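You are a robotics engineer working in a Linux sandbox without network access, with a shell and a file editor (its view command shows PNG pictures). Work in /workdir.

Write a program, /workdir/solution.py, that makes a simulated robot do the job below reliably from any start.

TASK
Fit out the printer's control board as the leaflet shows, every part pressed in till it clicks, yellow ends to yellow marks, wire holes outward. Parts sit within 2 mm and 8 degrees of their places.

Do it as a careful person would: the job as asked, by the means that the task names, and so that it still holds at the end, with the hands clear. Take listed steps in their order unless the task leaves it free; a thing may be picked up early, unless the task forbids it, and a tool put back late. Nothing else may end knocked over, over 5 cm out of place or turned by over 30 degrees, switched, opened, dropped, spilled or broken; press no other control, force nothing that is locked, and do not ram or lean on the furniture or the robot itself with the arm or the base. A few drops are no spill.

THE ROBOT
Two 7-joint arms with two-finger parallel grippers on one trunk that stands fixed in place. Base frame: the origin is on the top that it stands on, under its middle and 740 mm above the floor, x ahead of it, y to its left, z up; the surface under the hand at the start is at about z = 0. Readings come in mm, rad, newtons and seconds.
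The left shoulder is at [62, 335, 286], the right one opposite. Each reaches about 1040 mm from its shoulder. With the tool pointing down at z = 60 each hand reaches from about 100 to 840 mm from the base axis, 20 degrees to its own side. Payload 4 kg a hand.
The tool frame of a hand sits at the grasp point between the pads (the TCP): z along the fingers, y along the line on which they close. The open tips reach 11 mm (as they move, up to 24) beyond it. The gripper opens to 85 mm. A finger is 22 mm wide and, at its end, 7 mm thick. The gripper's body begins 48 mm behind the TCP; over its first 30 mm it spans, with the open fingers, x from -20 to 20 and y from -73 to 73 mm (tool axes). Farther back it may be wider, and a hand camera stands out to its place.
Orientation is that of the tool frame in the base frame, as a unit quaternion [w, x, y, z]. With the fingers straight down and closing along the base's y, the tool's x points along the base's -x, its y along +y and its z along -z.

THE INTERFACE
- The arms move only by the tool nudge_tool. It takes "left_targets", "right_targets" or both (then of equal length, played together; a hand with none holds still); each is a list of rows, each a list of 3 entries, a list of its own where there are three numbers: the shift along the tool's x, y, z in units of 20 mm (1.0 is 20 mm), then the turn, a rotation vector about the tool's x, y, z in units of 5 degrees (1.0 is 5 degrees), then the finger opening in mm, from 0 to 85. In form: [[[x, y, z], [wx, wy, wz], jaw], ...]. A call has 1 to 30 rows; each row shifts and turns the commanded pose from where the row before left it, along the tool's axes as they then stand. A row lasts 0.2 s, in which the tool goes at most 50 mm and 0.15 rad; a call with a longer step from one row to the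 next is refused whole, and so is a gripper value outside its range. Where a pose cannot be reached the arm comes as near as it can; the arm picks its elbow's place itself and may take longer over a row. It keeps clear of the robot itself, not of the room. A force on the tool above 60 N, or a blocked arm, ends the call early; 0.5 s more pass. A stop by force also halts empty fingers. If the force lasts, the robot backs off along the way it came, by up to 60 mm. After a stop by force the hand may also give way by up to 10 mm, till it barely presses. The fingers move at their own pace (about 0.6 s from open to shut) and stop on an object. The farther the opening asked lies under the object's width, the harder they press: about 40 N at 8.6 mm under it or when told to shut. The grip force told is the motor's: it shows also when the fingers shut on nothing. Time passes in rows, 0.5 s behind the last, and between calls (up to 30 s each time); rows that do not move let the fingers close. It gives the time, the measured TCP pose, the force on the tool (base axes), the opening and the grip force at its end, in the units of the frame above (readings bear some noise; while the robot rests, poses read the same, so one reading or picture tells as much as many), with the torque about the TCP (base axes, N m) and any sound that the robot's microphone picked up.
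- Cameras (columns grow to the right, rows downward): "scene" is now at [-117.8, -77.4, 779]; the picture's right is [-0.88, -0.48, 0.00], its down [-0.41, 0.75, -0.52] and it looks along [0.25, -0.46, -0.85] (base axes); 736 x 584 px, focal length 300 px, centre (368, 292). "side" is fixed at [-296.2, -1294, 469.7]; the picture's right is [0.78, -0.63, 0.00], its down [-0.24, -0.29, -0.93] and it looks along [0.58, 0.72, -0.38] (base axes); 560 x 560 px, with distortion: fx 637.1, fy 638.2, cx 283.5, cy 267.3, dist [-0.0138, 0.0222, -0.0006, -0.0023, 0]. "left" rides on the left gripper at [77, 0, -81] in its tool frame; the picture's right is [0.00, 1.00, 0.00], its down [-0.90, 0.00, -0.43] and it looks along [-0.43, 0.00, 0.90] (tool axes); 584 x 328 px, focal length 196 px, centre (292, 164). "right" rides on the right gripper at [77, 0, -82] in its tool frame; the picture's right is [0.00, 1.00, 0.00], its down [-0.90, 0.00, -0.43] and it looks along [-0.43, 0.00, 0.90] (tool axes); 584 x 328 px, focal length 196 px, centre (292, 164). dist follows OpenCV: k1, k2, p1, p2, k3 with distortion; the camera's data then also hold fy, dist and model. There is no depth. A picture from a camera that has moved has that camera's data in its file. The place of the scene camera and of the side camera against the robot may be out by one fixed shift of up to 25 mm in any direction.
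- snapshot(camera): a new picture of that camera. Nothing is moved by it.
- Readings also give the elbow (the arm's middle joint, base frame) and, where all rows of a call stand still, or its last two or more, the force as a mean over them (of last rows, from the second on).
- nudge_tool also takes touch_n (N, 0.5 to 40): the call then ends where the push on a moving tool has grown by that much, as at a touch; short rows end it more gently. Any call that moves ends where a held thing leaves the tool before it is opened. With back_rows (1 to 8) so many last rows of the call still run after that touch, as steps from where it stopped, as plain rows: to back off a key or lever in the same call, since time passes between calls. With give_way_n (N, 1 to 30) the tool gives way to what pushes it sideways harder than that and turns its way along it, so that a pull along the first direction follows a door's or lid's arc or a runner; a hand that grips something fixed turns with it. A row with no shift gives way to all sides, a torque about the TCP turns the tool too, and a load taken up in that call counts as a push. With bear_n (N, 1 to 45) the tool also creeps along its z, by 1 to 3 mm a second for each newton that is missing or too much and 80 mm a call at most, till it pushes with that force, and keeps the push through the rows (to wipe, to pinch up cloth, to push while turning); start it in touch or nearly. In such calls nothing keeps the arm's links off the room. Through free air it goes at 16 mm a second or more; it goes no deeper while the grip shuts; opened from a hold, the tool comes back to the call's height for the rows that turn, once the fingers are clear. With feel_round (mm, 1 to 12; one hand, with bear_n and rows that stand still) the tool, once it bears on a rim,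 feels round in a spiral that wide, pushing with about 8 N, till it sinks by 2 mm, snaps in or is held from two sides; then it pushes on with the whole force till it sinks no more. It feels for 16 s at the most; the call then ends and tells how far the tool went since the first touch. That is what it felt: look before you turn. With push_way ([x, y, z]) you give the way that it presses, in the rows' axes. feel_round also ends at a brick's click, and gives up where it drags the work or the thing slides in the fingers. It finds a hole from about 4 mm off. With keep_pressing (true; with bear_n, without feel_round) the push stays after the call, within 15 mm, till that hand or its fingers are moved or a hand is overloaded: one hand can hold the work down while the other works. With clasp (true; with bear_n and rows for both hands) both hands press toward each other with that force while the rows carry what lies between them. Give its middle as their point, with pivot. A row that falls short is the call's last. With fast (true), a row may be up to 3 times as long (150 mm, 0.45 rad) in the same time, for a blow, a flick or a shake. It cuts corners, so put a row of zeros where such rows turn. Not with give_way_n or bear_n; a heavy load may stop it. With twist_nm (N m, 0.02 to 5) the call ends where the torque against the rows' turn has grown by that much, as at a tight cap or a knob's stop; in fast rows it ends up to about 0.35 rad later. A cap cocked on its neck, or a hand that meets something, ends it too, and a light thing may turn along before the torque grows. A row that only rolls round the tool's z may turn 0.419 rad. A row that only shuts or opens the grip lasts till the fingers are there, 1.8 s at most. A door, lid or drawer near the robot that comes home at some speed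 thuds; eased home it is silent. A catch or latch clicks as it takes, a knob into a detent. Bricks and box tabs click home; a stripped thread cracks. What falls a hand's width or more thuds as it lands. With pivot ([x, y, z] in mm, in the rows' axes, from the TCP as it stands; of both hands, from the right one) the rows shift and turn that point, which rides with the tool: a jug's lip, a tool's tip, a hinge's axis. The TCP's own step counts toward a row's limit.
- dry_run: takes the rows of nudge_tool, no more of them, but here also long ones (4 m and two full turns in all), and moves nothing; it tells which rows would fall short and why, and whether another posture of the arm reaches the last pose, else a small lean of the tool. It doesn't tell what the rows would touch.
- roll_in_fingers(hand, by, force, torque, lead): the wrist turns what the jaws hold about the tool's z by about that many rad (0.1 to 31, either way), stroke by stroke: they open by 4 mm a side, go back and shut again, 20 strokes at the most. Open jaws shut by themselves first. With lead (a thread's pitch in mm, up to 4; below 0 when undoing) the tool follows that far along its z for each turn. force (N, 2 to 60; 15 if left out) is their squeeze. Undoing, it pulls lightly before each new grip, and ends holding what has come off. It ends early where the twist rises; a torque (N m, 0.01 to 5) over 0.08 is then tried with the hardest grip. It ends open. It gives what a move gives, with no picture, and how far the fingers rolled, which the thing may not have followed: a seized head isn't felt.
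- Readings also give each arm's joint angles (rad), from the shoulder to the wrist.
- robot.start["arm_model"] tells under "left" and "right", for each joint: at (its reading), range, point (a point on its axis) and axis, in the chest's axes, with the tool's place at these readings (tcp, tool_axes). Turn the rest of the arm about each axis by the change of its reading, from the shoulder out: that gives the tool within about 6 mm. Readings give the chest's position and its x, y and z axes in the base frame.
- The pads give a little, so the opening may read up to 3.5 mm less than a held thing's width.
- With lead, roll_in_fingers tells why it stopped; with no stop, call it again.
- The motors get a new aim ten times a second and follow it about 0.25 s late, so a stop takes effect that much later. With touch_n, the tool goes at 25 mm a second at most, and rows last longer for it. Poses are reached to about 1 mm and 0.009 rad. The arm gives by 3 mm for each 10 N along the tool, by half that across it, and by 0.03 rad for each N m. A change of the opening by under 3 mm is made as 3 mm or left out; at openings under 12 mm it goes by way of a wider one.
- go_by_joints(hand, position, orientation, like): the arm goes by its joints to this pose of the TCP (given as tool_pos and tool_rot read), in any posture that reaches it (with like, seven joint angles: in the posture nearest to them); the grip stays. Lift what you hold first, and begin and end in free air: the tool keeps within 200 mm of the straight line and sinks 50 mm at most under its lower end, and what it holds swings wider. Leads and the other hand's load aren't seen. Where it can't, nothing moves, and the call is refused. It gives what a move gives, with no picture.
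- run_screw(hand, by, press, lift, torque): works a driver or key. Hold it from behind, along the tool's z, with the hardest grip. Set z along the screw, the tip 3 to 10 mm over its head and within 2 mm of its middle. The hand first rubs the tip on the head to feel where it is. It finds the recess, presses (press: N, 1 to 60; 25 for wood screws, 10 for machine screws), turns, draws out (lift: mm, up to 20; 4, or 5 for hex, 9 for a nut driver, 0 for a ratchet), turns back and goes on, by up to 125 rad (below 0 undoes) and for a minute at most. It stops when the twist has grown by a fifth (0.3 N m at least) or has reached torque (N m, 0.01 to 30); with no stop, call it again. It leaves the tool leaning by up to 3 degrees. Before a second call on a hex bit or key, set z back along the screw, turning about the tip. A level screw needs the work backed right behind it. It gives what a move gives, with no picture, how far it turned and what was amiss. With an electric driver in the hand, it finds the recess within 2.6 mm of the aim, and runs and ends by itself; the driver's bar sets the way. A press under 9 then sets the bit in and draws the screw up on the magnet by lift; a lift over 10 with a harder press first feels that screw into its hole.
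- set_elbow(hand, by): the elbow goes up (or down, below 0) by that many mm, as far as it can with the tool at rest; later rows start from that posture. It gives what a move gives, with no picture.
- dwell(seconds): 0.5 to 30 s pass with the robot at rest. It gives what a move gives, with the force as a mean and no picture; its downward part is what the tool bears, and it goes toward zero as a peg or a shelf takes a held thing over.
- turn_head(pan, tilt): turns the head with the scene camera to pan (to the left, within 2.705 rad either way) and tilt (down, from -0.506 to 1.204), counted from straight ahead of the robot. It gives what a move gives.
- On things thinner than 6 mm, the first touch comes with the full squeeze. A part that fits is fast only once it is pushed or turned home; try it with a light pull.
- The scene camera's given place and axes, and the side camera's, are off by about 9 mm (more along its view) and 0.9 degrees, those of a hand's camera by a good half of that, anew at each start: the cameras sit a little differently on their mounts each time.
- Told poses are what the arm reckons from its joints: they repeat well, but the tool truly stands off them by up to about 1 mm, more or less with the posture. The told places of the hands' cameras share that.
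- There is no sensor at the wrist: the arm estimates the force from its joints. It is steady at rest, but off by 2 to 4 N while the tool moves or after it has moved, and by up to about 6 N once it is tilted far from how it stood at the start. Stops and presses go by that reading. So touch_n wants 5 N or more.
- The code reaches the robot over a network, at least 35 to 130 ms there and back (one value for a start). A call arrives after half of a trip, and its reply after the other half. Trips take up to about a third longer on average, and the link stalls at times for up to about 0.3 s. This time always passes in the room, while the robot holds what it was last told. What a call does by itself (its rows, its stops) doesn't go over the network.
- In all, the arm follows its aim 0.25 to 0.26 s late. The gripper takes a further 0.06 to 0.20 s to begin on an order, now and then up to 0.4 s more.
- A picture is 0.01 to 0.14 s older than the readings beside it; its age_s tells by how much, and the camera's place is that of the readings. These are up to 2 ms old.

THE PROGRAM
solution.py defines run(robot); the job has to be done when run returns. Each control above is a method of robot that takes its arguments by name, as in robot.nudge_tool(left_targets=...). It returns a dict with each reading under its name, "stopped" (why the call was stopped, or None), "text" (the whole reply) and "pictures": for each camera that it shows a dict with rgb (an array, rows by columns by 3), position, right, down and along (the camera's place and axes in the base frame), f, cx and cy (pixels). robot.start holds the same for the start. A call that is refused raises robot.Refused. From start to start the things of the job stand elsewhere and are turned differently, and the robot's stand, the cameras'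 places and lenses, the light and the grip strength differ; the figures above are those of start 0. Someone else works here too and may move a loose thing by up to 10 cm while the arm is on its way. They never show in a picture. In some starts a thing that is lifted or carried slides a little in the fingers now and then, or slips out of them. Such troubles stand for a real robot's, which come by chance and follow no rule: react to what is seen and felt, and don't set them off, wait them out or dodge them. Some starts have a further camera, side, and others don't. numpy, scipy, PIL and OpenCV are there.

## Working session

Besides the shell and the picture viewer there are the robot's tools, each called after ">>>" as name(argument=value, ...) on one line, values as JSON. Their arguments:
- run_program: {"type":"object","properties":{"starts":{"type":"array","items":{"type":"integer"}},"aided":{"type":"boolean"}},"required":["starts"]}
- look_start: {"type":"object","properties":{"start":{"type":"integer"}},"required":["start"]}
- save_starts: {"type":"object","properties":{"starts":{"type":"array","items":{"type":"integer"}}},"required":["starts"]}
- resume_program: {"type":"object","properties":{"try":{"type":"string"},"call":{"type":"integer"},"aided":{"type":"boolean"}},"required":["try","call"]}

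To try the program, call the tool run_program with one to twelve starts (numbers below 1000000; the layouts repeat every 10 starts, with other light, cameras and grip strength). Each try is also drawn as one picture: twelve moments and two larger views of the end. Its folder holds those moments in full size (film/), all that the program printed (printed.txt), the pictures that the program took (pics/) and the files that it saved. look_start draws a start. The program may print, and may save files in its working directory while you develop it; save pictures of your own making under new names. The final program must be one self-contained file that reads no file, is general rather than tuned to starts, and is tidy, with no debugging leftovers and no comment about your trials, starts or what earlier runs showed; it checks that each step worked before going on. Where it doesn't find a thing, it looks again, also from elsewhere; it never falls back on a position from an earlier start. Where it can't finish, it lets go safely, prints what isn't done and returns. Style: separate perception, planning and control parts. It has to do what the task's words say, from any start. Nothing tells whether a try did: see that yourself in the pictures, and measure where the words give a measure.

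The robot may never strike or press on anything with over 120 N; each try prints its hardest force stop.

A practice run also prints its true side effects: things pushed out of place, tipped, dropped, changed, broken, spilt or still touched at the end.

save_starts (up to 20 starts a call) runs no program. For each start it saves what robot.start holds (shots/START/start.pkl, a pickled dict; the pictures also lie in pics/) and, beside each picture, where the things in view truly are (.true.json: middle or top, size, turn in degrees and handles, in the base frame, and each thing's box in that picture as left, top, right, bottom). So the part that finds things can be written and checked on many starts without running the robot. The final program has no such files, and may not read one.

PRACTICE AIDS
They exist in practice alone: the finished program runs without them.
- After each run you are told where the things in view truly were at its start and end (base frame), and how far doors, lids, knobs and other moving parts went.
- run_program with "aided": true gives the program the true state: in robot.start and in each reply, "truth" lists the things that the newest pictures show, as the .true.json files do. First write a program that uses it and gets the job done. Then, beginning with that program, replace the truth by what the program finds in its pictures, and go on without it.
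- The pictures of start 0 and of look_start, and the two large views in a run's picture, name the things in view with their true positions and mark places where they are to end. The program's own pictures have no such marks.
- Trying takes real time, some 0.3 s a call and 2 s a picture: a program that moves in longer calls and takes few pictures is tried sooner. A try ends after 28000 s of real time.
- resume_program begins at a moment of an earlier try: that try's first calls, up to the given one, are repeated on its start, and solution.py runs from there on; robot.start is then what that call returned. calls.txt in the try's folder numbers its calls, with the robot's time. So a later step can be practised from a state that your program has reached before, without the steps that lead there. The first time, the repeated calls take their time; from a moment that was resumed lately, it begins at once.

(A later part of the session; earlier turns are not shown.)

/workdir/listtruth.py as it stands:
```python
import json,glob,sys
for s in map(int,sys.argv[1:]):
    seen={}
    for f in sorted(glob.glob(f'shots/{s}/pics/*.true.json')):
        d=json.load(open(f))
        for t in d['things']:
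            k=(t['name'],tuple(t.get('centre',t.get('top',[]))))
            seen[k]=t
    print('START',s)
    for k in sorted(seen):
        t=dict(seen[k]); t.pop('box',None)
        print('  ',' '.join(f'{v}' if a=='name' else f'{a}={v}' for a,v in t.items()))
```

```bash
cd /workdir; cat src/a_base.py src/b_shapes.py src/c_fit.py
```

```text
"""Fits out the printer's control board: drivers, fuses, relay, radio, terminal blocks, fan bridge.

Parts of the program, in order: geometry, shapes of the things, perception, planning, control.
Lengths are in mm. A pose is a 4x4 matrix; a part's own z points up when it sits on the board.
"""
import itertools
from dataclasses import dataclass, field

import cv2
import numpy as np
from scipy import ndimage
from scipy.spatial.transform import Rotation

# ======================================================================================
# Geometry
# ======================================================================================

EX, EY, EZ = np.eye(3)


def pose(rot=None, pos=(0, 0, 0)):
    out = np.eye(4)
    if rot is not None:
        out[:3, :3] = rot
    out[:3, 3] = pos
    return out


def shift(x, y=None, z=None):
    return pose(pos=x if y is None else (x, y, z))


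def turn(axis, degrees):
    return pose(Rotation.from_rotvec(np.asarray(axis, float) * np.radians(degrees)).as_matrix())


def inverse(t):
    return pose(t[:3, :3].T, -t[:3, :3].T @ t[:3, 3])


def apply(t, points):
    return np.asarray(points) @ t[:3, :3].T + t[:3, 3]


def twist(v):
    """The pose of a small motion: a shift, then a rotation vector."""
    return pose(Rotation.from_rotvec(v[3:]).as_matrix(), v[:3])


def untwist(t):
    return np.r_[t[:3, 3], Rotation.from_matrix(t[:3, :3]).as_rotvec()]


def apart(a, b):
    """Distance in mm and angle in degrees between two poses."""
    v = untwist(inverse(a) @ b)
    return np.linalg.norm(v[:3]), np.degrees(np.linalg.norm(v[3:]))


def blend(a, b, share):
    rot = Rotation.from_matrix(a[:3, :3].T @ b[:3, :3]).as_rotvec()
    return pose(a[:3, :3] @ Rotation.from_rotvec(rot * share).as_matrix(),
                a[:3, 3] + share * (b[:3, 3] - a[:3, 3]))


def unit(v):
    return v / np.linalg.norm(v)


def tool_pointing(azimuth, lean):
    """Tool with its camera on the side `azimuth`; lean > 0 tips the wrist toward the camera."""
    return turn(EZ, azimuth) @ turn(EY, lean) @ turn(EX, 180)


# ======================================================================================
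# Shapes of the things
# ======================================================================================

# Colour against the bench top's grey, least and most brightness, most white sheen.
PALETTE = {
    'any': ((1.0, 1.0, 1.0), 0.0, 3.0, 0.0),
    'pcb': ((0.42, 0.85, 0.55), 0.4, 1.4, 0.4),
    'black': ((0.5, 0.5, 0.5), 0.1, 1.5, 0.0),
    'hole': ((0.2, 0.2, 0.2), 0.1, 2.5, 0.0),
    'metal': ((1.4, 1.4, 1.4), 0.4, 1.8, 0.0),
    'white': ((1.8, 1.75, 1.65), 0.5, 1.3, 0.0),
    'yellow': ((1.8, 1.5, 0.3), 0.5, 1.3, 0.5),
    'gold': ((1.5, 1.1, 0.3), 0.3, 1.4, 0.3),
    'red': ((1.6, 0.3, 0.25), 0.5, 1.4, 0.6),
    'blue': ((0.35, 0.65, 1.5), 0.5, 1.4, 0.6),
    'navy': ((0.25, 0.5, 1.0), 0.25, 1.6, 0.3),
    'purple': ((0.65, 0.35, 0.95), 0.35, 1.4, 0.3),
    'orange': ((1.9, 1.0, 0.45), 0.4, 1.3, 0.4),
    'green': ((0.8, 1.55, 0.8), 0.35, 1.3, 0.4),
    'pink': ((1.6, 1.0, 1.15), 0.35, 1.3, 0.2),
    'pins': ((1.1, 0.9, 0.55), 0.25, 1.8, 0.4),
}
MATERIAL = {name: i for i, name in enumerate(PALETTE)}
COLOURS = np.array([v[0] for v in PALETTE.values()], np.float32)
SHADES = np.array([v[1:] for v in PALETTE.values()], np.float32)
CORNER_BITS = np.array(list(itertools.product((0, 1), repeat=3)))
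FACE_CORNERS = np.array([[0, 1, 3, 2], [4, 5, 7, 6], [0, 1, 5, 4], [2, 3, 7, 6], [0, 2, 6, 4], [1, 3, 7, 5]])


def nearest_shade(colours, materials):
    """The nearest look that a material can take, lit or shaded and with some sheen."""
    base, (least, most, sheen) = COLOURS[materials], np.moveaxis(SHADES[materials], -1, 0)
    tint = base - base.mean(-1, keepdims=True)
    scale = np.clip((colours * tint).sum(-1) / ((tint ** 2).sum(-1) + 1e-6), least, most)
    white = np.clip(colours.mean(-1) - scale * base.mean(-1), 0, sheen)[..., None]
    scale = np.clip(((colours - white) * base).sum(-1) / (base ** 2).sum(-1), least, most)
    return scale[..., None] * base + white


@dataclass
class Box:
    """Middle in x and y, size in x and y, bottom and top. A box with a `face` is a print on it."""
    material: str
    x: float
    y: float
    dx: float
    dy: float
    z0: float
    z1: float
    bevel: float = 0.0
    taper: tuple = (0.0, 0.0, 0.0)
    face: int = None
    group: str = ''

    def hull(self, low, high):
        """Corner points of the box with its bevels and its pointed lower end."""
        if not self.bevel and not any(self.taper):
            return None
        points = []
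        for bits in CORNER_BITS:
            corner, inward = np.where(bits, high, low), 1 - 2 * bits
            cuts = (1 - np.eye(3)) * self.bevel
            if any(self.taper) and not bits[2]:
                cuts = np.array([[*self.taper[:2], 0], [self.bevel, 0, self.taper[2]], [0, self.bevel, self.taper[2]]])
            points.extend(corner + inward * cuts)
        return np.array(points)


def mark(material, x, y, dx, dy, z, group=''):
    return Box(material, x, y, dx, dy, z, z + 0.01, face=5, group=group)


class Shape:
    """A rigid thing made of boxes that can be painted back to front."""

    def __init__(self, boxes):
        self.boxes = boxes
        self.low = np.array([(b.x - b.dx / 2, b.y - b.dy / 2, b.z0) for b in boxes])
        self.high = np.array([(b.x + b.dx / 2, b.y + b.dy / 2, b.z1) for b in boxes])
        self.corners = np.where(CORNER_BITS, self.high[:, None], self.low[:, None])
        self.outline = np.where(CORNER_BITS, self.high.max(0), self.low.min(0))
        self.radius = np.linalg.norm(self.outline[-1] - self.outline[0]) / 2
        self.hulls = [b.hull(low, high) for b, low, high in zip(boxes, self.low, self.high)]
        self.has_face = np.array([[b.face in (None, face) for face in range(6)] for b in boxes])
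        self.material = [MATERIAL[b.material] for b in boxes]
        names = [b.material + b.group for b in boxes]
        self.group = [names.index(name) for name in names]
        self.tree = self._split(np.arange(len(boxes)))

    def _split(self, members):
        if len(members) == 1:
            return int(members[0])
        best = None
        for axis in range(3):
            order = members[np.argsort(self.low[members, axis] + self.high[members, axis])]
            below = np.maximum.accumulate(self.high[order, axis])[:-1]
            above = np.minimum.accumulate(self.low[order, axis][::-1])[::-1][1:]
            score = np.minimum(above - below + 1e-6, 0) - 1e-9 * np.abs(np.arange(len(below)) - len(below) / 2)
            i = int(score.argmax())
            if best is None or score[i] > best[0]:
                best = (score[i], axis, (above[i] + below[i]) / 2, order[:i + 1], order[i + 1:])
        return best[1], best[2], self._split(best[3]), self._split(best[4])

    def back_to_front(self, eye):
        stack = [self.tree]
        while stack:
            node = stack.pop()
            if isinstance(node, int):
                yield node
            else:
                stack.extend(node[2:] if eye[node[0]] < node[1] else node[:1:-1])


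# ======================================================================================
# Perception: drawing shapes and fitting them to pictures
# ======================================================================================

@dataclass
class View:
    """A picture, its camera's pose and what the hand was doing."""
    rgb: np.ndarray
    camera: np.ndarray
    f: float
    centre: np.ndarray
    blur: float = 0.7
    tool: np.ndarray = None
    gap: float = 85.0
    hand: str = ''
    free: np.ndarray = None

    def project(self, points):
        p = apply(inverse(self.camera), points)
        return self.centre + self.f * p[..., :2] / np.maximum(p[..., 2:], 1.0)

    def rays(self, pixels):
        p = (np.asarray(pixels, float) - self.centre) / self.f
        return np.concatenate([p, np.ones_like(p[..., :1])], -1) @ self.camera[:3, :3].T

    def on_plane(self, pixels, z):
        r = self.rays(pixels)
        return self.camera[:3, 3] + r * ((z - self.camera[2, 3]) / np.minimum(r[..., 2:], -1e-3))

    def window(self, points, margin):
        """The pixel box (left, top, right, bottom) around these points."""
        uv = self.project(points)
        size = self.rgb.shape[1::-1]
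        low = np.clip(np.floor(uv.min(0)) - margin, 0, size)
        high = np.clip(np.ceil(uv.max(0)) + margin, 0, size)
        return np.r_[low, high].astype(int)


def crop(image, window):
    return image[window[1]:window[3], window[0]:window[2]]


def smooth(image, sigma):
    return cv2.GaussianBlur(image, (0, 0), sigma, borderType=cv2.BORDER_REPLICATE).reshape(image.shape)


def fill_in(image, weight, sigma):
    """Smooth estimate of the image from the pixels that carry weight."""
    stack = np.dstack([image * weight[..., None], weight]).astype(np.float32)
    small = cv2.resize(stack, None, fx=.25, fy=.25, interpolation=cv2.INTER_AREA)
    wide = cv2.resize(smooth(small, sigma), stack.shape[1::-1])
    stack = smooth(stack, sigma) + 0.01 * wide + 1e-6 * stack.mean((0, 1))
    return stack[..., :3] / np.maximum(stack[..., 3:], 1e-12)


def draw(view, window, bodies, fine=1):
    """Paints (shape, pose) bodies in order; gives face numbers per pixel and a table of the faces.

    A table row holds the body, the face's shade group, its material and its plane of inverse depth.
    """
    ids = np.zeros(((window[3] - window[1]) * fine, (window[2] - window[0]) * fine), np.uint16)
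    table = [(-1, 0, -1, 0, 0, 0)]
    origin = (view.centre - window[:2] + 0.5) * fine - 0.5
    for body, (shape, at) in enumerate(bodies):
        seen = inverse(view.camera) @ at
        eye = inverse(seen)[:3, 3]
        corners = apply(seen, shape.corners)
        uv = origin + view.f * fine * corners[..., :2] / np.maximum(corners[..., 2:], 1.0)
        shown = (corners[..., 2].min(1) > 5) & (uv.max(1) > 0).all(1) & (uv.min(1) < ids.shape[::-1]).all(1)
        uv = (uv * 16).astype(np.float32)
        height = np.stack([eye - shape.low, eye - shape.high], -1).reshape(-1, 6)
        facing = (height * (-1, 1, -1, 1, -1, 1) > 0.01) & shape.has_face
        for box in shape.back_to_front(eye):
            if not shown[box]:
                continue
            hull = None
            if shape.hulls[box] is not None:
                p = apply(seen, shape.hulls[box])
                hull = cv2.convexHull(((origin + view.f * fine * p[:, :2] / p[:, 2:]) * 16).astype(np.float32))
            for face in np.flatnonzero(facing[box]):
                polygon = uv[box, FACE_CORNERS[face]]
                if hull is not None:
                    polygon = cv2.intersectConvexConvex(polygon, hull)[1]
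                    if polygon is None:
                        continue
                cv2.fillConvexPoly(ids, np.rint(polygon).astype(np.int32), len(table), cv2.LINE_8, 4)
                table.append((body, 1 + 1000 * body + 6 * shape.group[box] + face, shape.material[box],
                              *(-seen[:3, face // 2] / height[box, face])))
    return ids, np.array(table)


class Comparison:
    """A drawing of bodies, coloured to match a window of a picture, and what is left over."""

    def __init__(self, view, window, bodies, soften=0.0, fine=3, backdrop=None, true_colours=False):
        self.view, self.window, self.bodies = view, window, bodies
        self.sigma = float(np.hypot(view.blur, soften))
        image = np.ascontiguousarray(crop(view.rgb, window))
        self.image = smooth(image, soften) if soften else image
        ids, self.table = draw(view, window, bodies, fine)
        self.ids = ids[fine // 2::fine, fine // 2::fine]
        _, first, label = np.unique(self.table[:, 1], return_index=True, return_inverse=True)
        self.materials = self.table[first, 2].astype(int)
        h, w, k = *image.shape[:2], len(first)
        cell = (np.arange(h * fine)[:, None] // fine * w + np.arange(w * fine) // fine) * k
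        cover = np.bincount((cell + label[ids]).ravel(), minlength=h * w * k).astype(np.float32)
        self.cover = smooth(cover.reshape(h, w, k), self.sigma) / fine ** 2
        self.trust = np.clip(1 - 4 * self.cover[..., self.materials == MATERIAL['any']].sum(-1), 0, 1)
        if view.free is not None:
            self.trust = self.trust * crop(view.free, window)
        self._colour(backdrop, true_colours)

    def _colour(self, backdrop, true_colours):
        """Flat colours for the faces; smooth ones for the background and the circuit board."""
        self.drawn = np.zeros_like(self.image)
        flat = (self.materials >= 0) & (self.materials != MATERIAL['pcb'])
        for ground in (self.materials < 0, self.materials == MATERIAL['pcb']):
            if ground.any():
                share = self.cover[..., ground].sum(-1)
                pure = np.clip(share * 25 - 24, 0, 1) * self.trust
                if backdrop is not None and ground[0]:
                    pure = pure * crop(backdrop, self.window)
                self.drawn += share[..., None] * fill_in(self.image, pure + 1e-9, 2 + self.sigma)
        a = self.cover[..., flat].reshape(-1, flat.sum())
        rows = np.flatnonzero(a.sum(1) > 0.02)
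        rest = (self.image - self.drawn).reshape(-1, 3)[rows]
        usual = COLOURS[self.materials[flat]] * 0.8
        weight = self.trust.ravel()[rows]
        colours = usual
        for _ in range(2):
            aw = a[rows].T * weight
            colours = np.linalg.solve(aw @ a[rows] + 0.3 * np.eye(len(usual)), aw @ rest + 0.3 * usual)
            weight = self.trust.ravel()[rows] / (1 + ((rest - a[rows] @ colours) ** 2).sum(1) / 0.5 ** 2)
        if true_colours:
            colours = nearest_shade(colours, self.materials[flat])
        self.colours = dict(zip(np.flatnonzero(flat), colours))
        self.drawn += (a @ colours.astype(np.float32)).reshape(self.image.shape)
        self.left = self.image - self.drawn
        self.error = (self.left ** 2).sum(-1)

    def cost(self, scale=0.3):
        return float((np.log1p(self.error / scale ** 2) * self.trust).sum())

    def normal_equations(self, body, scale=0.25):
        """For a small motion of one body, in its own frame."""
        h, w = self.ids.shape
        u, v = np.meshgrid((np.arange(w) + self.window[0] - self.view.centre[0]) / self.view.f,
                           (np.arange(h) + self.window[1] - self.view.centre[1]) / self.view.f)
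        plane = (self.table[:, 3:] * (self.table[:, :1] == body))[self.ids]
        near = (plane[..., 0] * u + plane[..., 1] * v + plane[..., 2]).astype(np.float32)
        near = cv2.dilate(near, np.ones((2 * int(1.5 * self.sigma + 1) + 1,) * 2, np.uint8))
        du, dv = (cv2.Sobel(self.drawn, cv2.CV_32F, i, 1 - i, ksize=1) / 2 for i in (1, 0))
        use = (near > 0) & ((du ** 2 + dv ** 2).sum(-1) > (0.03 / self.sigma) ** 2) & (self.trust > 0)
        u, v, near, du, dv = u[use], v[use], near[use], du[use], dv[use]
        to_body = inverse(self.bodies[body][1]) @ self.view.camera
        points = apply(to_body, np.c_[u, v, np.ones_like(u)] / near[:, None])
        slope = np.stack([du, dv, -du * u[:, None] - dv * v[:, None]], -1)
        slope = -(self.view.f * near)[:, None, None] * slope @ to_body[:3, :3].T
        jacobian = np.concatenate([slope, np.cross(points[:, None], slope)], -1).reshape(-1, 6)
        weight = np.repeat(self.trust[use] / (scale ** 2 + self.error[use]), 3) / max(1.0, self.sigma ** 2)
        weighted = jacobian.T * weight
        return weighted @ jacobian, weighted @ self.left[use].ravel()


def fit_pose(shape, start, views, softens, prior=None, scenery=None, windows=None, **options):
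    """Refines a shape's pose in the views. prior(pose) gives an offset and its stiffness.

    Returns the pose, its information matrix (in the shape's frame) and the last comparisons.
    """
    at = start
    for soften in softens:
        for _ in range(4):
            info, pull, seen = np.zeros((6, 6)), np.zeros(6), []
            for i, view in enumerate(views):
                window = windows[i] if windows else view.window(apply(at, shape.outline), int(7 + 3 * soften))
                if min(window[2:] - window[:2]) < 8:
                    continue
                bodies = (scenery[i] if scenery else []) + [(shape, at)]
                seen.append(Comparison(view, window, bodies, soften, 2 if soften > 1 else 3, **options))
                h, g = seen[-1].normal_equations(len(bodies) - 1)
                info, pull = info + h, pull + g
            stiffness = np.diag([1e-2] * 3 + [1.0] * 3)
            if prior:
                offset, held = prior(at)
                stiffness, pull = stiffness + held, pull - held @ offset
            step = np.linalg.solve(info + stiffness, pull)
            size = np.linalg.norm(step[:3]) + shape.radius * np.linalg.norm(step[3:])
            at = at @ twist(step * min(1, (3 + 3 * soften) / (size + 1e-9)))
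            if size < 0.06 + 0.3 * soften:
                break
    return at, info, seen


def held_near(anchor, mm, degrees):
    """A prior that holds a pose near `anchor`, by so much along and about the base's axes."""
    spread = np.r_[np.broadcast_to(mm, 3), np.radians(np.broadcast_to(degrees, 3))]

    def prior(at):
        axes = np.kron(np.eye(2), at[:3, :3])
        return -untwist(inverse(at) @ anchor), axes.T @ np.diag(spread ** -2.0) @ axes
    return prior
```

```bash
cd /workdir; cat src/f_plan.py dev/load.py dev/xlib.py dev/dimfit.py dev/board_fit2.py
```

```text
# ======================================================================================
# Planning: the arms, the room they move in, and ways through it
# ======================================================================================

HANDS = ('left', 'right')
PAD_WIDTH, PAD_LENGTH, PAD_THICK = 22.0, 37.5, 7.0
TRANSIT_FLOOR = 62.0


def tip_reach(gap):
    """How far the finger tips stand beyond the TCP; they swing on links of 57.5 mm."""
    return np.sqrt(57.5 ** 2 - (gap / 2 - 5.7) ** 2) - 33.0


def finger_balls(gap):
    """One finger with its links as balls (x, y, z, radius) in the tool frame."""
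    y, z = gap / 2, tip_reach(gap)
    across = np.linspace(-11, 11, 7)
    balls = [(x, y + dy, z, 0) for x in across for dy in (0.8, PAD_THICK)]
    balls += [(x, y + dy, z - back, 0) for x in (-11, 11) for dy in (0.8, PAD_THICK) for back in (5, 10, 16, 23, 30, 37)]
    for side in (-1, 1):
        balls += [(5 * side, y + 7, z - 24, 6), (6 * side, y + 11, z - 34, 7), (12 * side, y + 7.5, z - 46, 8),
                  (9 * side, y + 25, z - 51, 8), (9 * side, 52 + y / 4, -62, 11), (9 * side, 50, -85, 14)]
    return np.array(balls)


def hand_balls(gap):
    finger = finger_balls(gap)
    body = [(0, y, -69, 22) for y in (-24, 0, 24)] + [(0, 0, z, 43) for z in (-112, -145)]
    body += [(x, y, z, 13) for x, z in ((88, -84), (68, -95)) for y in (-11, 11)] + [(48, 0, -112, 16)]
    body += [(52, y, -166, 22) for y in (-26, 0, 26)] + [(0, 0, z, 45) for z in (-185, -225, -265, -309)]
    return np.vstack([finger, finger * (1, -1, 1, 1), body])


def placed(balls, at):
    """Balls carried by one pose or by a stack of poses."""
    centres = balls[:, :3] @ np.swapaxes(at[..., :3, :3], -1, -2) + at[..., None, :3, 3]
    return np.concatenate([centres, np.broadcast_to(balls[:, 3:], centres.shape[:-1] + (1,))], -1)


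class Solids:
    """Turned boxes, for asking how far balls keep clear of them."""

    def __init__(self, items=()):
        self.items = list(items)
        self.to_box = np.array([inverse(at) for at, _ in self.items], np.float32).reshape(-1, 4, 4)
        self.half = np.array([half for _, half in self.items], np.float32).reshape(-1, 3)

    def __add__(self, other):
        return Solids(self.items + other.items)

    @staticmethod
    def block(low, high, at=np.eye(4)):
        low, high = np.asarray(low, float), np.asarray(high, float)
        return Solids([(at @ shift((low + high) / 2), (high - low) / 2)])

    @staticmethod
    def of(shape, at):
        return Solids((at @ shift((low + high) / 2), (high - low) / 2)
                      for low, high in zip(shape.low, shape.high) if min(high - low) > 0.8)

    def _distances(self, points, which):
        to_box = self.to_box[which]
        local = (points.astype(np.float32) @ to_box[:, :3, :3].reshape(-1, 3).T).reshape(len(points), -1, 3)
        out = np.abs(local + to_box[:, :3, 3]) - self.half[which]
        x, y, z = np.moveaxis(out, -1, 0)
        inside = np.minimum(np.maximum(np.maximum(x, y), z), 0)
        return np.sqrt(np.maximum(x, 0) ** 2 + np.maximum(y, 0) ** 2 + np.maximum(z, 0) ** 2) + inside

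    def clearance(self, balls, enough=40.0):
        """For each ball the gap to the nearest box, up to `enough`."""
        flat = balls.reshape(-1, 4)
        out = np.full(len(flat), enough)
        if self.items and len(flat):
            middle = (flat[:, :3].min(0) + flat[:, :3].max(0)) / 2
            span = (np.linalg.norm(flat[:, :3] - middle, axis=1) + flat[:, 3]).max()
            near = self._distances(middle[None], slice(None))[0] < span + enough
            for i in range(0, len(flat) if near.any() else 0, 4000):
                part = flat[i:i + 4000]
                out[i:i + 4000] = np.minimum(self._distances(part[:, :3], near).min(1) - part[:, 3], enough)
        return out.reshape(balls.shape[:-1])


def ball_gaps(a, b):
    """Least gap between the sets of balls a[..., n, 4] and b[..., m, 4]."""
    d = a[..., :, None, :3] - b[..., None, :, :3]
    return (np.sqrt((d * d).sum(-1)) - a[..., :, None, 3] - b[..., None, :, 3]).min((-1, -2))


class Chain:
    """Kinematics of one arm, from the robot's own model of it."""

    SWIVELS = np.radians([-70, -50, -32, -15, 0, 15, 32, 50, 70])

    def __init__(self, model, chest):
        points = np.vstack([model['point'], model['tcp']]).astype(float)
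        axes, tool = np.array(model['axis'], float), np.array(model['tool_axes']).T
        for i, angle in enumerate(model['at']):
            rot = Rotation.from_rotvec(-unit(axes[i]) * angle).as_matrix()
            points[i + 1:] = (points[i + 1:] - points[i]) @ rot.T + points[i]
            axes[i + 1:], tool = axes[i + 1:] @ rot.T, rot @ tool
        self.points, self.axes, self.tool = points + chest, np.round(axes), np.round(tool)
        self.limits = np.array(model['range'])
        self.shoulder = np.r_[self.points[0, :2], self.points[1, 2]]
        self.upper, self.fore, self.wrist = np.diff(self.points[1::2, 2])
        self.column = np.array([(*self.shoulder[:2], z, 47) for z in range(0, 150, 21)]
                               + [(*self.shoulder[:2], z, 58) for z in (185, 235, 286)], float)
        self._cross = [np.cross(np.eye(3), axis) for axis in self.axes]

    def forward(self, q):
        """Joint points, joint axes and tool poses for a stack of postures."""
        q = np.atleast_2d(q)
        rot, points, axes = np.tile(np.eye(3), (len(q), 1, 1)), [np.tile(self.points[0], (len(q), 1))], []
        for i, k in enumerate(self._cross):
            axes.append(rot @ self.axes[i])
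            rot = rot @ (np.eye(3) + np.sin(q[:, i, None, None]) * k + (1 - np.cos(q[:, i, None, None])) * (k @ k))
            points.append(points[-1] + rot @ (self.points[i + 1] - self.points[i]))
        tools = np.tile(np.eye(4), (len(q), 1, 1))
        tools[:, :3, :3], tools[:, :3, 3] = rot @ self.tool, points[-1]
        return np.stack(points, 1), np.stack(axes, 1), tools

    def refine(self, q, goal, rounds=3):
        """Nearby postures that reach the goal, and which of them do."""
        q = np.atleast_2d(q)
        for i in range(rounds + 1):
            points, axes, tools = self.forward(q)
            spin = goal[..., :3, :3] @ np.swapaxes(tools[:, :3, :3], 1, 2)
            miss = np.c_[(goal[..., :3, 3] - points[:, 7]) / 300, Rotation.from_matrix(spin).as_rotvec()]
            if i < rounds:
                j = np.concatenate([np.cross(axes, points[:, 7:] - points[:, :7]) / 300, axes], 2)
                q = q + (j @ np.linalg.solve(np.swapaxes(j, 1, 2) @ j + 1e-4 * np.eye(6), miss[..., None]))[..., 0]
        return q, np.abs(miss).max(1) < 0.004

    def slack(self, q):
        """Distance of each posture from the nearest joint limit, or from a stretched elbow."""
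        return np.minimum(np.minimum(q - self.limits[:, 0], self.limits[:, 1] - q).min(-1), q[..., 3] - 0.2)

    def wrist_slack(self, tools):
        """How far the wrist stays inside its range of distances from the shoulder."""
        d = np.linalg.norm(tools[..., :3, 3] - self.wrist * tools[..., :3, 2] - self.shoulder, axis=-1)
        return np.minimum(d - 252, self.upper + self.fore - 12 - d)

    def postures(self, goal):
        """Elbow-up postures for a tool pose."""
        if self.wrist_slack(goal) < 0:
            return np.zeros((0, 7))
        line = goal[:3, 3] - self.wrist * goal[:3, 2] - self.shoulder
        d, n = np.linalg.norm(line), unit(line)
        up = unit(EZ - n[2] * n)
        along = (self.upper ** 2 - self.fore ** 2 + d * d) / (2 * d)
        elbow = along * n + np.sqrt(self.upper ** 2 - along ** 2) * (
            np.cos(self.SWIVELS)[:, None] * up + np.sin(self.SWIVELS)[:, None] * np.cross(n, up))
        upper, fore = elbow / self.upper, (line - elbow) / self.fore
        hinge = np.cross(upper, fore)
        hinge /= np.linalg.norm(hinge, axis=1, keepdims=True)
        shoulder, forearm = (np.stack([np.cross(hinge, z), hinge, z], 2) for z in (upper, fore))
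        wrist = np.swapaxes(forearm, 1, 2) @ goal[:3, :3] @ self.tool.T

        def zyz(m, s):
            return np.c_[np.arctan2(s * m[:, 1, 2], s * m[:, 0, 2]), s * np.arccos(np.clip(m[:, 2, 2], -1, 1)),
                         np.arctan2(s * m[:, 2, 1], -s * m[:, 2, 0])]
        bend = np.arccos((upper * fore).sum(1))
        q = np.vstack([np.c_[zyz(shoulder, a), bend, zyz(wrist, b)] for a in (1, -1) for b in (1, -1)])
        q = q * self.axes.sum(1)
        q = q[(self.slack(q) > 0) & (np.abs(q[:, 2]) < 2.0)]
        if len(q):
            q, reached = self.refine(q, goal)
            q = q[reached & (self.slack(q) > 0.05)]
        return q

    def link_balls(self, points):
        """Upper arm and forearm as balls, for a stack of joint points."""
        balls = [np.c_[points[:, a] + s * (points[:, b] - points[:, a]), np.full(len(points), r)]
                 for a, b, s, r in [(1, 3, s, 54) for s in (.25, .42, .6, .8)] + [(1, 3, 1, 66)]
                 + [(3, 5, s, 50) for s in (.2, .4, .6, .8)] + [(3, 5, 1, 58)]]
        return np.stack(balls, 1)


class Motion:
    """Ways for one arm past the furniture, the robot's own body and the other arm."""

    def __init__(self, chain, furniture, other_arm, gap, load=None):
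        self.chain, self.furniture, self.other = chain, furniture, other_arm
        hand = hand_balls(gap)
        tips = np.array([(0, s * (gap / 2 + 3), tip_reach(gap) - back, 13) for s in (-1, 1) for back in (6, 25)])
        self.hand = np.vstack([hand[hand[:, 3] > 7], tips] + ([] if load is None else [load]))
        self.random = np.random.default_rng(0)

    def arm_room(self, q):
        """Least gap of the upper arm and forearm to anything."""
        points, _, tools = self.chain.forward(q)
        links = self.chain.link_balls(points)
        hand = placed(self.hand, tools)
        return np.min([self.furniture.clearance(links).min(1), (links[..., 2] - links[..., 3]).min(1) - 50,
                       ball_gaps(links, self.other), ball_gaps(links[:, 6:], self.chain.column),
                       ball_gaps(hand[:, self.hand[:, 2] > -250], links[:, :3])], axis=0)

    def hand_room(self, tools):
        hand = placed(self.hand, tools)
        return np.min([self.furniture.clearance(hand).min(1), ball_gaps(hand, self.other),
                       ball_gaps(hand, self.chain.column), (hand[..., 2] - hand[..., 3]).min(1) - TRANSIT_FLOOR + 12], axis=0)

    def room(self, q):
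        return np.minimum(self.arm_room(q), self.hand_room(self.chain.forward(q)[2]))

    def ranked(self, goal, q_now, margin=12):
        """Postures for a pose, the best first."""
        q = self.chain.postures(goal)
        if not len(q):
            return q
        room = self.arm_room(q)
        cost = (0.25 * np.abs(q - q_now).sum(1) - self.chain.forward(q)[0][:, 3, 2] / 80 - room / 40
                + 10 * np.maximum(0, 0.35 - self.chain.slack(q)) + 1.5 * np.maximum(0, 0.35 - np.abs(q[:, 5])))
        return q[np.argsort(cost)][room[np.argsort(cost)] > margin]

    def follow(self, q, tools):
        """Postures along a list of tool poses, or None where the arm can't keep up."""
        out = []
        for tool in tools:
            q, reached = self.chain.refine(q, tool, 2)
            if not reached[0] or self.chain.slack(q)[0] < 0.03 or (out and np.abs(q[0] - out[-1]).max() > 0.5):
                return None
            out.append(q[0])
        return np.array(out) if self.arm_room(np.array(out)).min() > 5 else None

    def _open(self, a, b, needs):
        """Whether the straight way between two postures is free; less room is asked near its given ends."""
        q = np.linspace(a, b, int(np.abs(b - a).max() / 0.06) + 2)
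        need = np.min([room + 60 * np.abs(q - end).max(1) for end, room in needs] + [np.full(len(q), 25)], axis=0)
        return bool((self.room(q[::4]) >= need[::4]).all() and (self.room(q) >= need).all())

    def route(self, start, goal):
        """Postures from start to goal with free straight ways between them, or None."""
        needs = [(q, min(room, 25) - 8) for q, room in zip((start, goal), self.room(np.array([start, goal])))]
        if self._open(start, goal, needs):
            return [goal]
        trees = [[(start, None)], [(goal, None)]]
        for attempt in range(160):
            spread = 0.15 + attempt / 120
            q = start + self.random.uniform(0, 1) * (goal - start) + self.random.normal(0, spread, 7)
            q = np.clip(q, self.chain.limits[:, 0] + 0.1, self.chain.limits[:, 1] - 0.1)
            if self.chain.slack(q) < 0.05 or self.room(q)[0] < 28:
                continue
            links = []
            for tree in trees:
                nearest = sorted(tree, key=lambda node: np.abs(node[0] - q).sum())[:2]
                parent = next((node for node in nearest if self._open(node[0], q, needs)), None)
                if parent is not None:
                    tree.append((q, parent))
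                    links.append(parent)
            if len(links) == 2:
                halves = [[], []]
                for half, node in zip(halves, links):
                    while node is not None:
                        half.append(node[0])
                        node = node[1]
                return (halves[0][::-1] + [q] + halves[1])[1:]
        return None
"""executes the src files in one namespace (development)"""
import glob,pickle,os,time
def _load(g,upto='z'):
    for f in sorted(glob.glob('/workdir/src/*.py')):
        if os.path.basename(f)[0]<=upto: exec(compile(open(f).read(),f,'exec'),g)
_load(globals())
np.set_printoptions(precision=2,suppress=True,linewidth=170)
_a=np.radians(25.5)
NOM=pose(np.array([[0,1,0],[-np.cos(_a),0,-np.sin(_a)],[-np.sin(_a),0,np.cos(_a)]]).T,(77,0,-81.5))
def shots(run,tags=None):
    D=[pickle.load(open(f,'rb')) for f in sorted(glob.glob(f'/workdir/runs/{run}*/shot*.pkl'))]
    return [d for d in D if tags is None or d['tag'] in tags.split(',')]
def told(d):
    u,_,v=np.linalg.svd(np.c_[d['right'],d['down'],d['along']]); return pose(u@v,d['position'])
def mkview(d,corr=np.eye(4),blur=.6,grey=None):
    rgb=d['rgb'].astype('f')
    if grey is None:
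        hsv=cv2.cvtColor(d['rgb'],cv2.COLOR_RGB2HSV)[:190]; m=(hsv[...,1]<45)&(hsv[...,2]>60)&(hsv[...,2]<170)
        grey=np.median(rgb[:190][m],0)
    free=np.ones(rgb.shape[:2],'f');free[190:]=0
    T=told(d)
    return View(rgb/np.float32(grey),T@corr,d['f'],np.array([d['cx']-.5,d['cy']-.5]),blur,T@inverse(NOM),d['state'][d['hand']+'_finger_gap'],d['hand'],free)
def show(cs,out,scale=4,cols=2,size=None):
    ims=[]
    for c in cs:
        im=np.hstack([c.image,c.drawn,1+c.left*c.trust[...,None]*1.5]);s=scale if size is None else size/c.image.shape[0]
        ims.append(cv2.resize((np.clip(im/2.2,0,1)**.8*255).astype('u1')[...,::-1],None,fx=s,fy=s,interpolation=cv2.INTER_CUBIC))
    tile(ims,out,cols)
def tile(ims,out,cols):
    h=max(i.shape[0] for i in ims);w=max(i.shape[1] for i in ims);rows=(len(ims)+cols-1)//cols
    M=np.zeros((rows*h,cols*w,3),np.uint8)
    for k,i in enumerate(ims): M[k//cols*h:k//cols*h+i.shape[0],k%cols*w:k%cols*w+i.shape[1]]=i
    cv2.imwrite('/workdir/pics/'+out,M)
"""exploration helpers (development only)"""
import numpy as np, time, pickle, json, os
from scipy.spatial.transform import Rotation as Ro
np.set_printoptions(precision=2,suppress=True,linewidth=160)
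def q2R(q): return Ro.from_quat([q[1],q[2],q[3],q[0]]).as_matrix()
def R2q(R):
    x,y,z,w=Ro.from_matrix(R).as_quat(); return [float(w),float(x),float(y),float(z)]
DOWN=np.diag([-1.,1,-1])
def Rz(a): return Ro.from_euler('z',a,degrees=True).as_matrix()
def Ry(a): return Ro.from_euler('y',a,degrees=True).as_matrix()
def Rx(a): return Ro.from_euler('x',a,degrees=True).as_matrix()
def tool(az,lean):
    "camera on the side az (deg, base); lean>0: wrist leans to the camera's side (camera down)"
    return Rz(az)@Ry(lean)@np.diag([1.,-1,-1])
def rot(axis,q):
    K=np.array([[0,-axis[2],axis[1]],[axis[2],0,-axis[0]],[-axis[1],axis[0],0]])
    return np.eye(3)+np.sin(q)[:,None,None]*K+(1-np.cos(q))[:,None,None]*(K@K)
class Chain:
    def __init__(s,m,chest):
        P=np.array(m['point']);A=np.array(m['axis']);t=np.array(m['tcp']);T=np.array(m['tool_axes']).T
        A=A/np.linalg.norm(A,axis=1)[:,None]
        for i in range(7):
            R=Ro.from_rotvec(-A[i]*m['at'][i]).as_matrix()
            P[i+1:]=(P[i+1:]-P[i])@R.T+P[i];A[i+1:]=A[i+1:]@R.T;t=R@(t-P[i])+P[i];T=R@T
        s.P=np.vstack([P,t])+chest;s.A=np.round(A);s.T=np.round(T);s.lim=np.array(m['range'])
    def fk(s,q):
        q=np.atleast_2d(q);R=np.tile(np.eye(3),(len(q),1,1));p=np.tile(s.P[0],(len(q),1));ps=[p];ax=[]
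        for i in range(7):
            ax.append(R@s.A[i]);R=R@rot(s.A[i],q[:,i]);p=p+R@(s.P[i+1]-s.P[i]);ps.append(p)
        return np.stack(ps,1),np.stack(ax,1),R@s.T
    def refine(s,q,p,R,n=4):
        for _ in range(n):
            ps,ax,Rt=s.fk(q)
            e=np.c_[(p-ps[:,7])/300,Ro.from_matrix(R@Rt.transpose(0,2,1)).as_rotvec()]
            J=np.concatenate([np.cross(ax,ps[:,7:8]-ps[:,:7])/300,ax],2)
            q=q+(J@np.linalg.solve(J.transpose(0,2,1)@J+1e-4*np.eye(6),e[...,None]))[...,0]
        ps,ax,Rt=s.fk(q)
        return q,np.linalg.norm(p-ps[:,7],axis=1)
    def ik(s,p,R,sw=np.radians(np.arange(-100,101,10))):
        S=np.r_[s.P[0,:2],s.P[1,2]];L1=s.P[3,2]-s.P[1,2];L2=s.P[5,2]-s.P[3,2];L3=s.P[7,2]-s.P[5,2]
        W=p-R[:,2]*L3;d=W-S;D=np.linalg.norm(d);c=(D*D-L1*L1-L2*L2)/(2*L1*L2)
        if abs(c)>=1: return np.zeros((0,7))
        q4=np.arccos(c);n=d/D;u=np.array([0,0,1.])-n[2]*n;u/=np.linalg.norm(u);v=np.cross(n,u)
        a=(L1*L1-L2*L2+D*D)/(2*D);h=np.sqrt(L1*L1-a*a)
        E=a*n+h*(np.cos(sw)[:,None]*u+np.sin(sw)[:,None]*v)
        z=E/L1;f=(d-E)/L2;y=np.cross(z,f);y/=np.linalg.norm(y,axis=1)[:,None]
        R3=np.stack([np.cross(y,z),y,z],2);R4=np.stack([np.cross(y,f),y,f],2);R7=R4.transpose(0,2,1)@R@s.T.T
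        def zyz(M,sg): return np.c_[np.arctan2(sg*M[:,1,2],sg*M[:,0,2]),sg*np.arccos(np.clip(M[:,2,2],-1,1)),np.arctan2(sg*M[:,2,1],-sg*M[:,2,0])]
        q=np.vstack([np.c_[zyz(R3,a),np.full(len(sw),q4),zyz(R7,b)] for a in(1,-1) for b in(1,-1)])*s.A.sum(1)
        q,e=s.refine(q,p,R)
        ok=(e<1)&(q>s.lim[:,0]+.04).all(1)&(q<s.lim[:,1]-.04).all(1)
        return q[ok]
class Bot:
    def __init__(s,robot):
        s.r=robot; s.last=dict(robot.start); s.shots=[]
        am=robot.start.get('arm_model') or pickle.load(open('/workdir/shots/0/start.pkl','rb'))['arm_model']
        s.ch={h:Chain(am[h],np.array([0,0,285.8])) for h in('left','right')}
        s.jaw={h:s.last[h+'_finger_gap'] for h in s.ch}; s.jaw={h:min(85,v) for h,v in s.jaw.items()}
    def pose(s,h): return np.array(s.last[h+'_tool_pos']),q2R(s.last[h+'_tool_rot'])
    def q(s,h): return np.array(s.last[h+'_joint angles'])
    def best(s,h,p,R):
        q=s.ch[h].ik(np.array(p,float),R)
        if not len(q): return None
        ps,_,_=s.ch[h].fk(q);lim=s.ch[h].lim
        m=np.minimum(q-lim[:,0],lim[:,1]-q)
        c=np.abs(q-s.q(h)).sum(1)*.3-ps[:,3,2]/100+(np.maximum(0,.3-m)*10).sum(1)
        return q[c.argmin()]
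    def goto(s,h,p,R,via=330):
        "up, across by joints, down"
        p=np.array(p,float);p0,R0=s.pose(h)
        qf=s.best(h,p,R)
        if qf is None: print('no ik',h,p);return False
        try:
            if np.abs(qf-s.q(h)).max()>.7:
                if p0[2]<150: s.move(h,p0+[0,0,150-p0[2]],R0)
                pu=p+[0,0,max(0,150-p[2])];qu,_=s.ch[h].refine(qf[None],pu,R,8)
                s.last.update(s.r.go_by_joints(hand=h,position=list(pu),orientation=R2q(R),like=list(qu[0])))
            s.move(h,p,R)
        except s.r.Refused as e: print('refused',h,p,e);return False
        return np.linalg.norm(s.pose(h)[0]-p)<3
    def rows(s,h,p,R,step=45,hold=0):
        p0,R0=s.pose(h); p=np.array(p,float)
        rv=Ro.from_matrix(R0.T@R).as_rotvec()
        n=int(max(np.linalg.norm(p-p0)/step,np.linalg.norm(rv)/0.14))+1
        rows=[];Rc=R0
        for i in range(n):
            rows.append([list(Rc.T@(p-p0)/n/20),list(np.degrees(rv/n)/5),s.jaw[h]]); Rc=Rc@Ro.from_rotvec(rv/n).as_matrix()
        return rows+[[[0,0,0],[0,0,0],s.jaw[h]]]*hold
    def move(s,h,p,R,step=45,hold=0,v=False,**kw):
        t=time.time()
        s.last.update(s.r.nudge_tool(**{h+'_targets':s.rows(h,p,R,step,hold)},**kw))
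        p1,R1=s.pose(h)
        if v or s.last['stopped'] or np.linalg.norm(p1-p)>3: print('move',h,np.array(p),'err',(p1-p).round(2),np.degrees(Ro.from_matrix(R1@R.T).as_rotvec()).round(2),s.last['stopped'],'F',s.last[h+'_wrist_force'],'gap',s.last[h+'_finger_gap'],[l for l in s.last['text'].split('\n') if 'sound' in l or 'click' in l],round(time.time()-t,1))
    def grip(s,h,w,n=2):
        s.jaw[h]=w; s.last.update(s.r.nudge_tool(**{h+'_targets':[[[0,0,0],[0,0,0],w]]*n}))
        return s.last[h+'_finger_gap']
    def snap(s,h,tag=''):
        r=s.r.snapshot(camera=h);pic=r['pictures'][h]
        d=dict(pic);d.update(tag=tag,hand=h,truth=r.get('truth'),state={k:v for k,v in s.last.items() if k not in('pictures','truth','text','arm_model')})
        s.shots.append(d);pickle.dump(d,open(f'shot{len(s.shots):03d}.pkl','wb'))
        return d
    def view(s,h,target,az,lean,dist,ray=10,tag=''):
        "put target at dist from the camera on the ray 'ray' degrees from tool z towards the fingers"
        R=tool(az,lean);a=np.radians(ray)
        p=np.array(target)-R@(np.array([77,0,-81.5])+dist*np.array([-np.sin(a),0,np.cos(a)]))
        if s.goto(h,p,R): return s.snap(h,tag)
from load import *
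def dim_step(make,P,keys,groups,rnd,fixed=(),reg0=20,fine=6):
    """groups: list of (pose, comparisons) sharing one free pose"""
    H=0;G=0;n=len(keys);e=.3*(-1)**rnd
    S=make(P);SS=[make({**P,k:P[k]+e}) for k in keys]
    for Ti,cs in groups:
        h=0;gg=0
        for c in cs:
            labs=np.unique(c.table[:,1])
            cols=np.array([c.colours.get(l,COLOURS[1]*.8 if c.materials[l]==1 else np.ones(3)*.85) for l in range(len(labs))],'f')
            def img(S,Ti):
                ids,tab=draw(c.view,c.window,c.bodies[:-1]+[(S,Ti)],fine)
                lut=cols[np.searchsorted(labs,tab[:,1]).clip(0,len(labs)-1)]
                return smooth(np.dstack([cv2.resize(lut[:,k][ids],None,fx=1/fine,fy=1/fine,interpolation=cv2.INTER_AREA) for k in range(3)]),c.sigma)
            w=np.repeat((c.trust/(.06+c.error)).ravel(),3);base=img(S,Ti)
            J=[((img(s,Ti)-base)/e).ravel() for s in SS]
            J+=[((img(S,Ti@twist(a*s*np.sign(e)))-base)/e).ravel() for a,s in zip(np.eye(6),[.3]*3+[.3/S.radius]*3)]
            J=np.array(J);h=h+(J*w)@J.T;gg=gg+(J*w)@c.left.ravel()
        K=h[:n,n:]@np.linalg.inv(h[n:,n:]+np.eye(6)*1e-3);H=H+h[:n,:n]-K@h[n:,:n];G=G+gg[:n]-K@gg[n:]
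    d=np.linalg.solve(H+np.eye(n)*reg0,G)
    for k,x in zip(keys,d): P[k]+=float(np.clip(x*1.3,-.6,.6))
    return np.abs(d).max()
from dimfit import *
import board_fit as bf
P,T=pickle.load(open('board.pkl','rb'));P={k:v*30/29 for k,v in P.items()}
P.update(dsX=0,rsX=0,esX=0,fsX=0,nL=P['tL'],nT=P['tT'],nU=P['tT'],tU=P['tT'],mH=.1,bX=0,dsY=0)
def board(P):
    g=type('o',(),P);B=[Box('pcb',g.bX,0,2*g.bx,2*g.by,-1.6,0)]
    for i in range(5):
        y=(i-2)*g.dP
        B+=[Box('black',g.dX,y,g.dL,g.dW,0,g.dH,group='d%d'%i),mark('yellow',g.mX,y,g.mL,g.mW,g.mH,str(i)),mark('any',16.5,y,3.6,18,0),mark('any',52,y,7,10,0),Box('any',55,y-15,7,7,0,7)]
        B+=[mark('hole',g.dX+g.dsX,y+s*g.dS,g.dsL,g.dsW,g.dH) for s in(-1,1)]
    B+=[Box('black',g.rX,g.rY,g.rL,g.rW,0,g.rH,group='r'),mark('yellow',g.rmX,g.rY,g.rmL,g.rmW,g.mH)]+[mark('hole',g.rX+g.rsX,g.rY+s*g.rS,g.rsL,g.dsW,g.rH) for s in(-1,1)]
    B+=[Box('black',g.eX,g.eY,g.eL,g.eW,0,g.eH,group='e'),mark('any',-20.5,g.eY,5,18,0)]+[mark('hole',g.eX+g.esX+s*g.eS,g.eY,g.esW,g.esL,g.eH) for s in(-1,1)]
    B+=[Box('any',g.cX,g.cY,19,19,0,g.cH,group='c'),mark('any',8,0,6,32,0)]
    for y,m in((g.f1,'yellow'),(g.f2,'blue'),(g.f3,'red')):
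        B+=[Box('black',g.fX,y,g.fL,g.fW,0,g.fH,group='f'+m),mark(m,g.lX,y,g.lL,g.lW,0,'l'),mark('any',g.lX,y,3,10,.01)]+[mark('hole',g.fX+g.fsX+s*g.fS,y,g.fsL,g.fsW,g.fH) for s in(-1,1)]
    for y,m,w,l,t,u in((g.t1,'green',g.nW,g.nL,g.nT,g.nU),(g.t2,'green',g.nW,g.nL,g.nT,g.nU),(g.t3,'orange',g.wW,g.tL,g.tT,g.tU),(g.t4,'orange',g.wW,g.tL,g.tT,g.tU)):
        B+=[Box(m,g.tX,y,l,w,0,g.tH,group='%.0f'%(y/20)),mark('hole',g.tX,y,l-2*t,w-2*u,g.tH,m+'%.0f'%(y/20)),mark('any',-58,y,4,22,0)]
    B+=[Box('black',g.pX,s*g.pY,g.pL,g.pW,0,g.pH,group='p%d'%s) for s in(-1,1)]
    B+=[Box('any',s*58,t*91,6,6,0,2) for s in(-1,1) for t in(-1,1)]
    return Shape(B)
D=shots('004','board,near,low')+shots('007','board')+shots('005_start0','board')
corr=np.load('corr0r.npy');V=[mkview(d,corr,.4) for d in D];T=[shift(245.8,-479.6,25.5)]*len(V)
keys=[k for k in P if k not in('dP','eX','cX','cY','cL','cH','dsY')];P['eX']=-6
for rnd in range(8):
    S=board(P);C=[]
    for i,v in enumerate(V):
        T[i],_,c=fit_pose(S,T[i],[v],[1,0] if rnd==0 else [0]);C.append(c)
    print(rnd,sum(c[0].cost() for c in C),dim_step(board,P,keys,list(zip(T,C)),rnd))
    if rnd>=6: print(' '.join(f'{k}={P[k]:.2f}' for k in P),flush=True)
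pickle.dump((P,T),open('board2.pkl','wb'))
```

```bash
cd /workdir; ps aux | grep python | head; sleep 60; cat dev/board2.log; cat solution.py; python3 listtruth.py 0
```

```text
agent     1783  0.0  0.0   4320  2636 ?        S    03:16   0:00 grep python
import sys; sys.path.insert(0,'/workdir/dev')
from xlib import *
def cam(b,h,x,y,z,az,lean=-25.5,tag='sur'):
    R=tool(az,lean); p=np.array([x,y,z])-R@[77,0,-81.5]
    if b.goto(h,p,R): return b.snap(h,tag)
def run(robot):
    b=Bot(robot); h='right'
    # the left gripper seen by the right camera
    b.goto('right',[300,-600,300],DOWN)
    b.goto('left',[300,-50,250],tool(0,0))
    cam(b,h,300,-270,330,90,-115.5,'grip')
    b.goto('left',[300,-50,250],tool(90,0)); b.snap(h,'grip')
    b.grip('left',20,3); b.snap(h,'grip')
    b.goto('left',[300,-50,250],tool(180,0)); b.snap(h,'grip')
    b.goto('left',[330,330,350],DOWN)
    cam(b,h,300,-330,330,150,-90,'mast')
    b.goto('right',[300,-600,300],DOWN)
    for y in(-822,-760,-884):
        cam(b,h,383,y,125,180,0,'bridge')
    cam(b,h,290,-822,100,180,15,'bridge'); cam(b,h,383,-720,120,90,0,'bridge');cam(b,h,420,-800,130,0,-20,'bridge')
    b.goto('right',[300,-600,300],DOWN)
    for x,y,z,az,lean in[(330,-560,170,180,25),(330,-450,170,180,25),(330,-330,170,180,25),(400,-450,280,180,25),(400,-330,280,180,25)]:
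        cam(b,h,x,y,z,az,lean,'leaf')
    b.goto('right',[300,-600,300],DOWN)
    for a in [(245,-480,150,0,0),(245,-480,150,180,-25),(245,-480,150,90,-25),(245,-520,140,90,-25),(280,-480,150,0,-10),(290,-530,135,0,0),(290,-430,135,0,0),(250,-530,135,0,0),(250,-430,135,0,0),(200,-520,140,135,-20),(190,-480,140,135,-35),(280,-420,135,90,-35),(200,-420,140,90,-45),(260,-560,135,-90,10)]:
        cam(b,h,*a,'board')
    for w in(85,60,40,20,0):
        b.grip(h,w,3);b.snap(h,'finger')
    b.grip(h,85)
    cam(b,h,45,-510,125,90,-20,'radio');cam(b,h,60,-560,110,-70,20,'radio');cam(b,h,100,-520,110,-10,10,'radio');cam(b,h,-10,-530,110,-160,10,'radio')
    b.goto('right',[300,-600,300],DOWN)
START 0
   blade fuse centre=[181.0, -902.0, 3.0] size=[6.0, 19.0, 20.0] yaw=-89.0 tilt=87 foot_top_z=[-1.0, 6.0]
   blade fuse centre=[358.0, -499.0, 3.0] size=[6.0, 19.0, 20.0] yaw=-17.0 tilt=87 foot_top_z=[-1.0, 6.0]
   blade fuse centre=[375.0, -690.0, 3.0] size=[6.0, 19.0, 20.0] yaw=108.0 tilt=87 foot_top_z=[-1.0, 6.0]
   extruder driver centre=[333.0, -113.0, 7.0] size=[15.0, 20.0, 22.0] yaw=-85.0 tilt=100 foot_top_z=[-2.0, 17.0]
   fan bridge centre=[383.0, -822.0, 16.0] size=[176.0, 32.0, 39.0] yaw=-95.0 tilt=90 foot_top_z=[0.0, 32.0]
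   narrow terminal block centre=[114.0, -608.0, 6.0] size=[12.0, 14.0, 22.0] yaw=147.0 tilt=90 foot_top_z=[0.0, 12.0]
   narrow terminal block centre=[346.0, -608.0, 6.0] size=[12.0, 14.0, 22.0] yaw=30.0 tilt=90 foot_top_z=[0.0, 12.0]
   parts holder centre=[220.0, -720.0, 7.0] size=[180.0, 96.0, 13.0] yaw=-90.0 tilt=0 foot_top_z=[0.0, 13.0]
   plug-in relay centre=[92.0, -133.0, 8.0] size=[16.0, 19.0, 22.0] yaw=-164.0 tilt=90 foot_top_z=[0.0, 16.0]
   radio module centre=[45.0, -510.0, 8.0] size=[25.0, 26.0, 16.0] yaw=140.0 tilt=0 foot_top_z=[0.0, 16.0]
   stepper driver centre=[322.0, -328.0, 11.0] size=[15.0, 20.0, 22.0] yaw=50.0 tilt=180 foot_top_z=[0.0, 22.0]
   stepper driver centre=[408.0, -408.0, 11.0] size=[15.0, 20.0, 22.0] yaw=83.0 tilt=180 foot_top_z=[0.0, 22.0]
   stepper driver centre=[417.0, -192.0, 7.0] size=[15.0, 20.0, 22.0] yaw=49.0 tilt=100 foot_top_z=[-2.0, 17.0]
   stepper driver centre=[424.0, -365.0, 7.0] size=[15.0, 20.0, 22.0] yaw=24.0 tilt=100 foot_top_z=[-2.0, 17.0]
   wide terminal block centre=[89.0, -889.0, 7.0] size=[22.0, 14.0, 22.0] yaw=110.0 tilt=90 foot_top_z=[0.0, 14.0]
   wide terminal block centre=[367.0, -305.0, 7.0] size=[22.0, 14.0, 22.0] yaw=-101.0 tilt=90 foot_top_z=[0.0, 14.0]
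```

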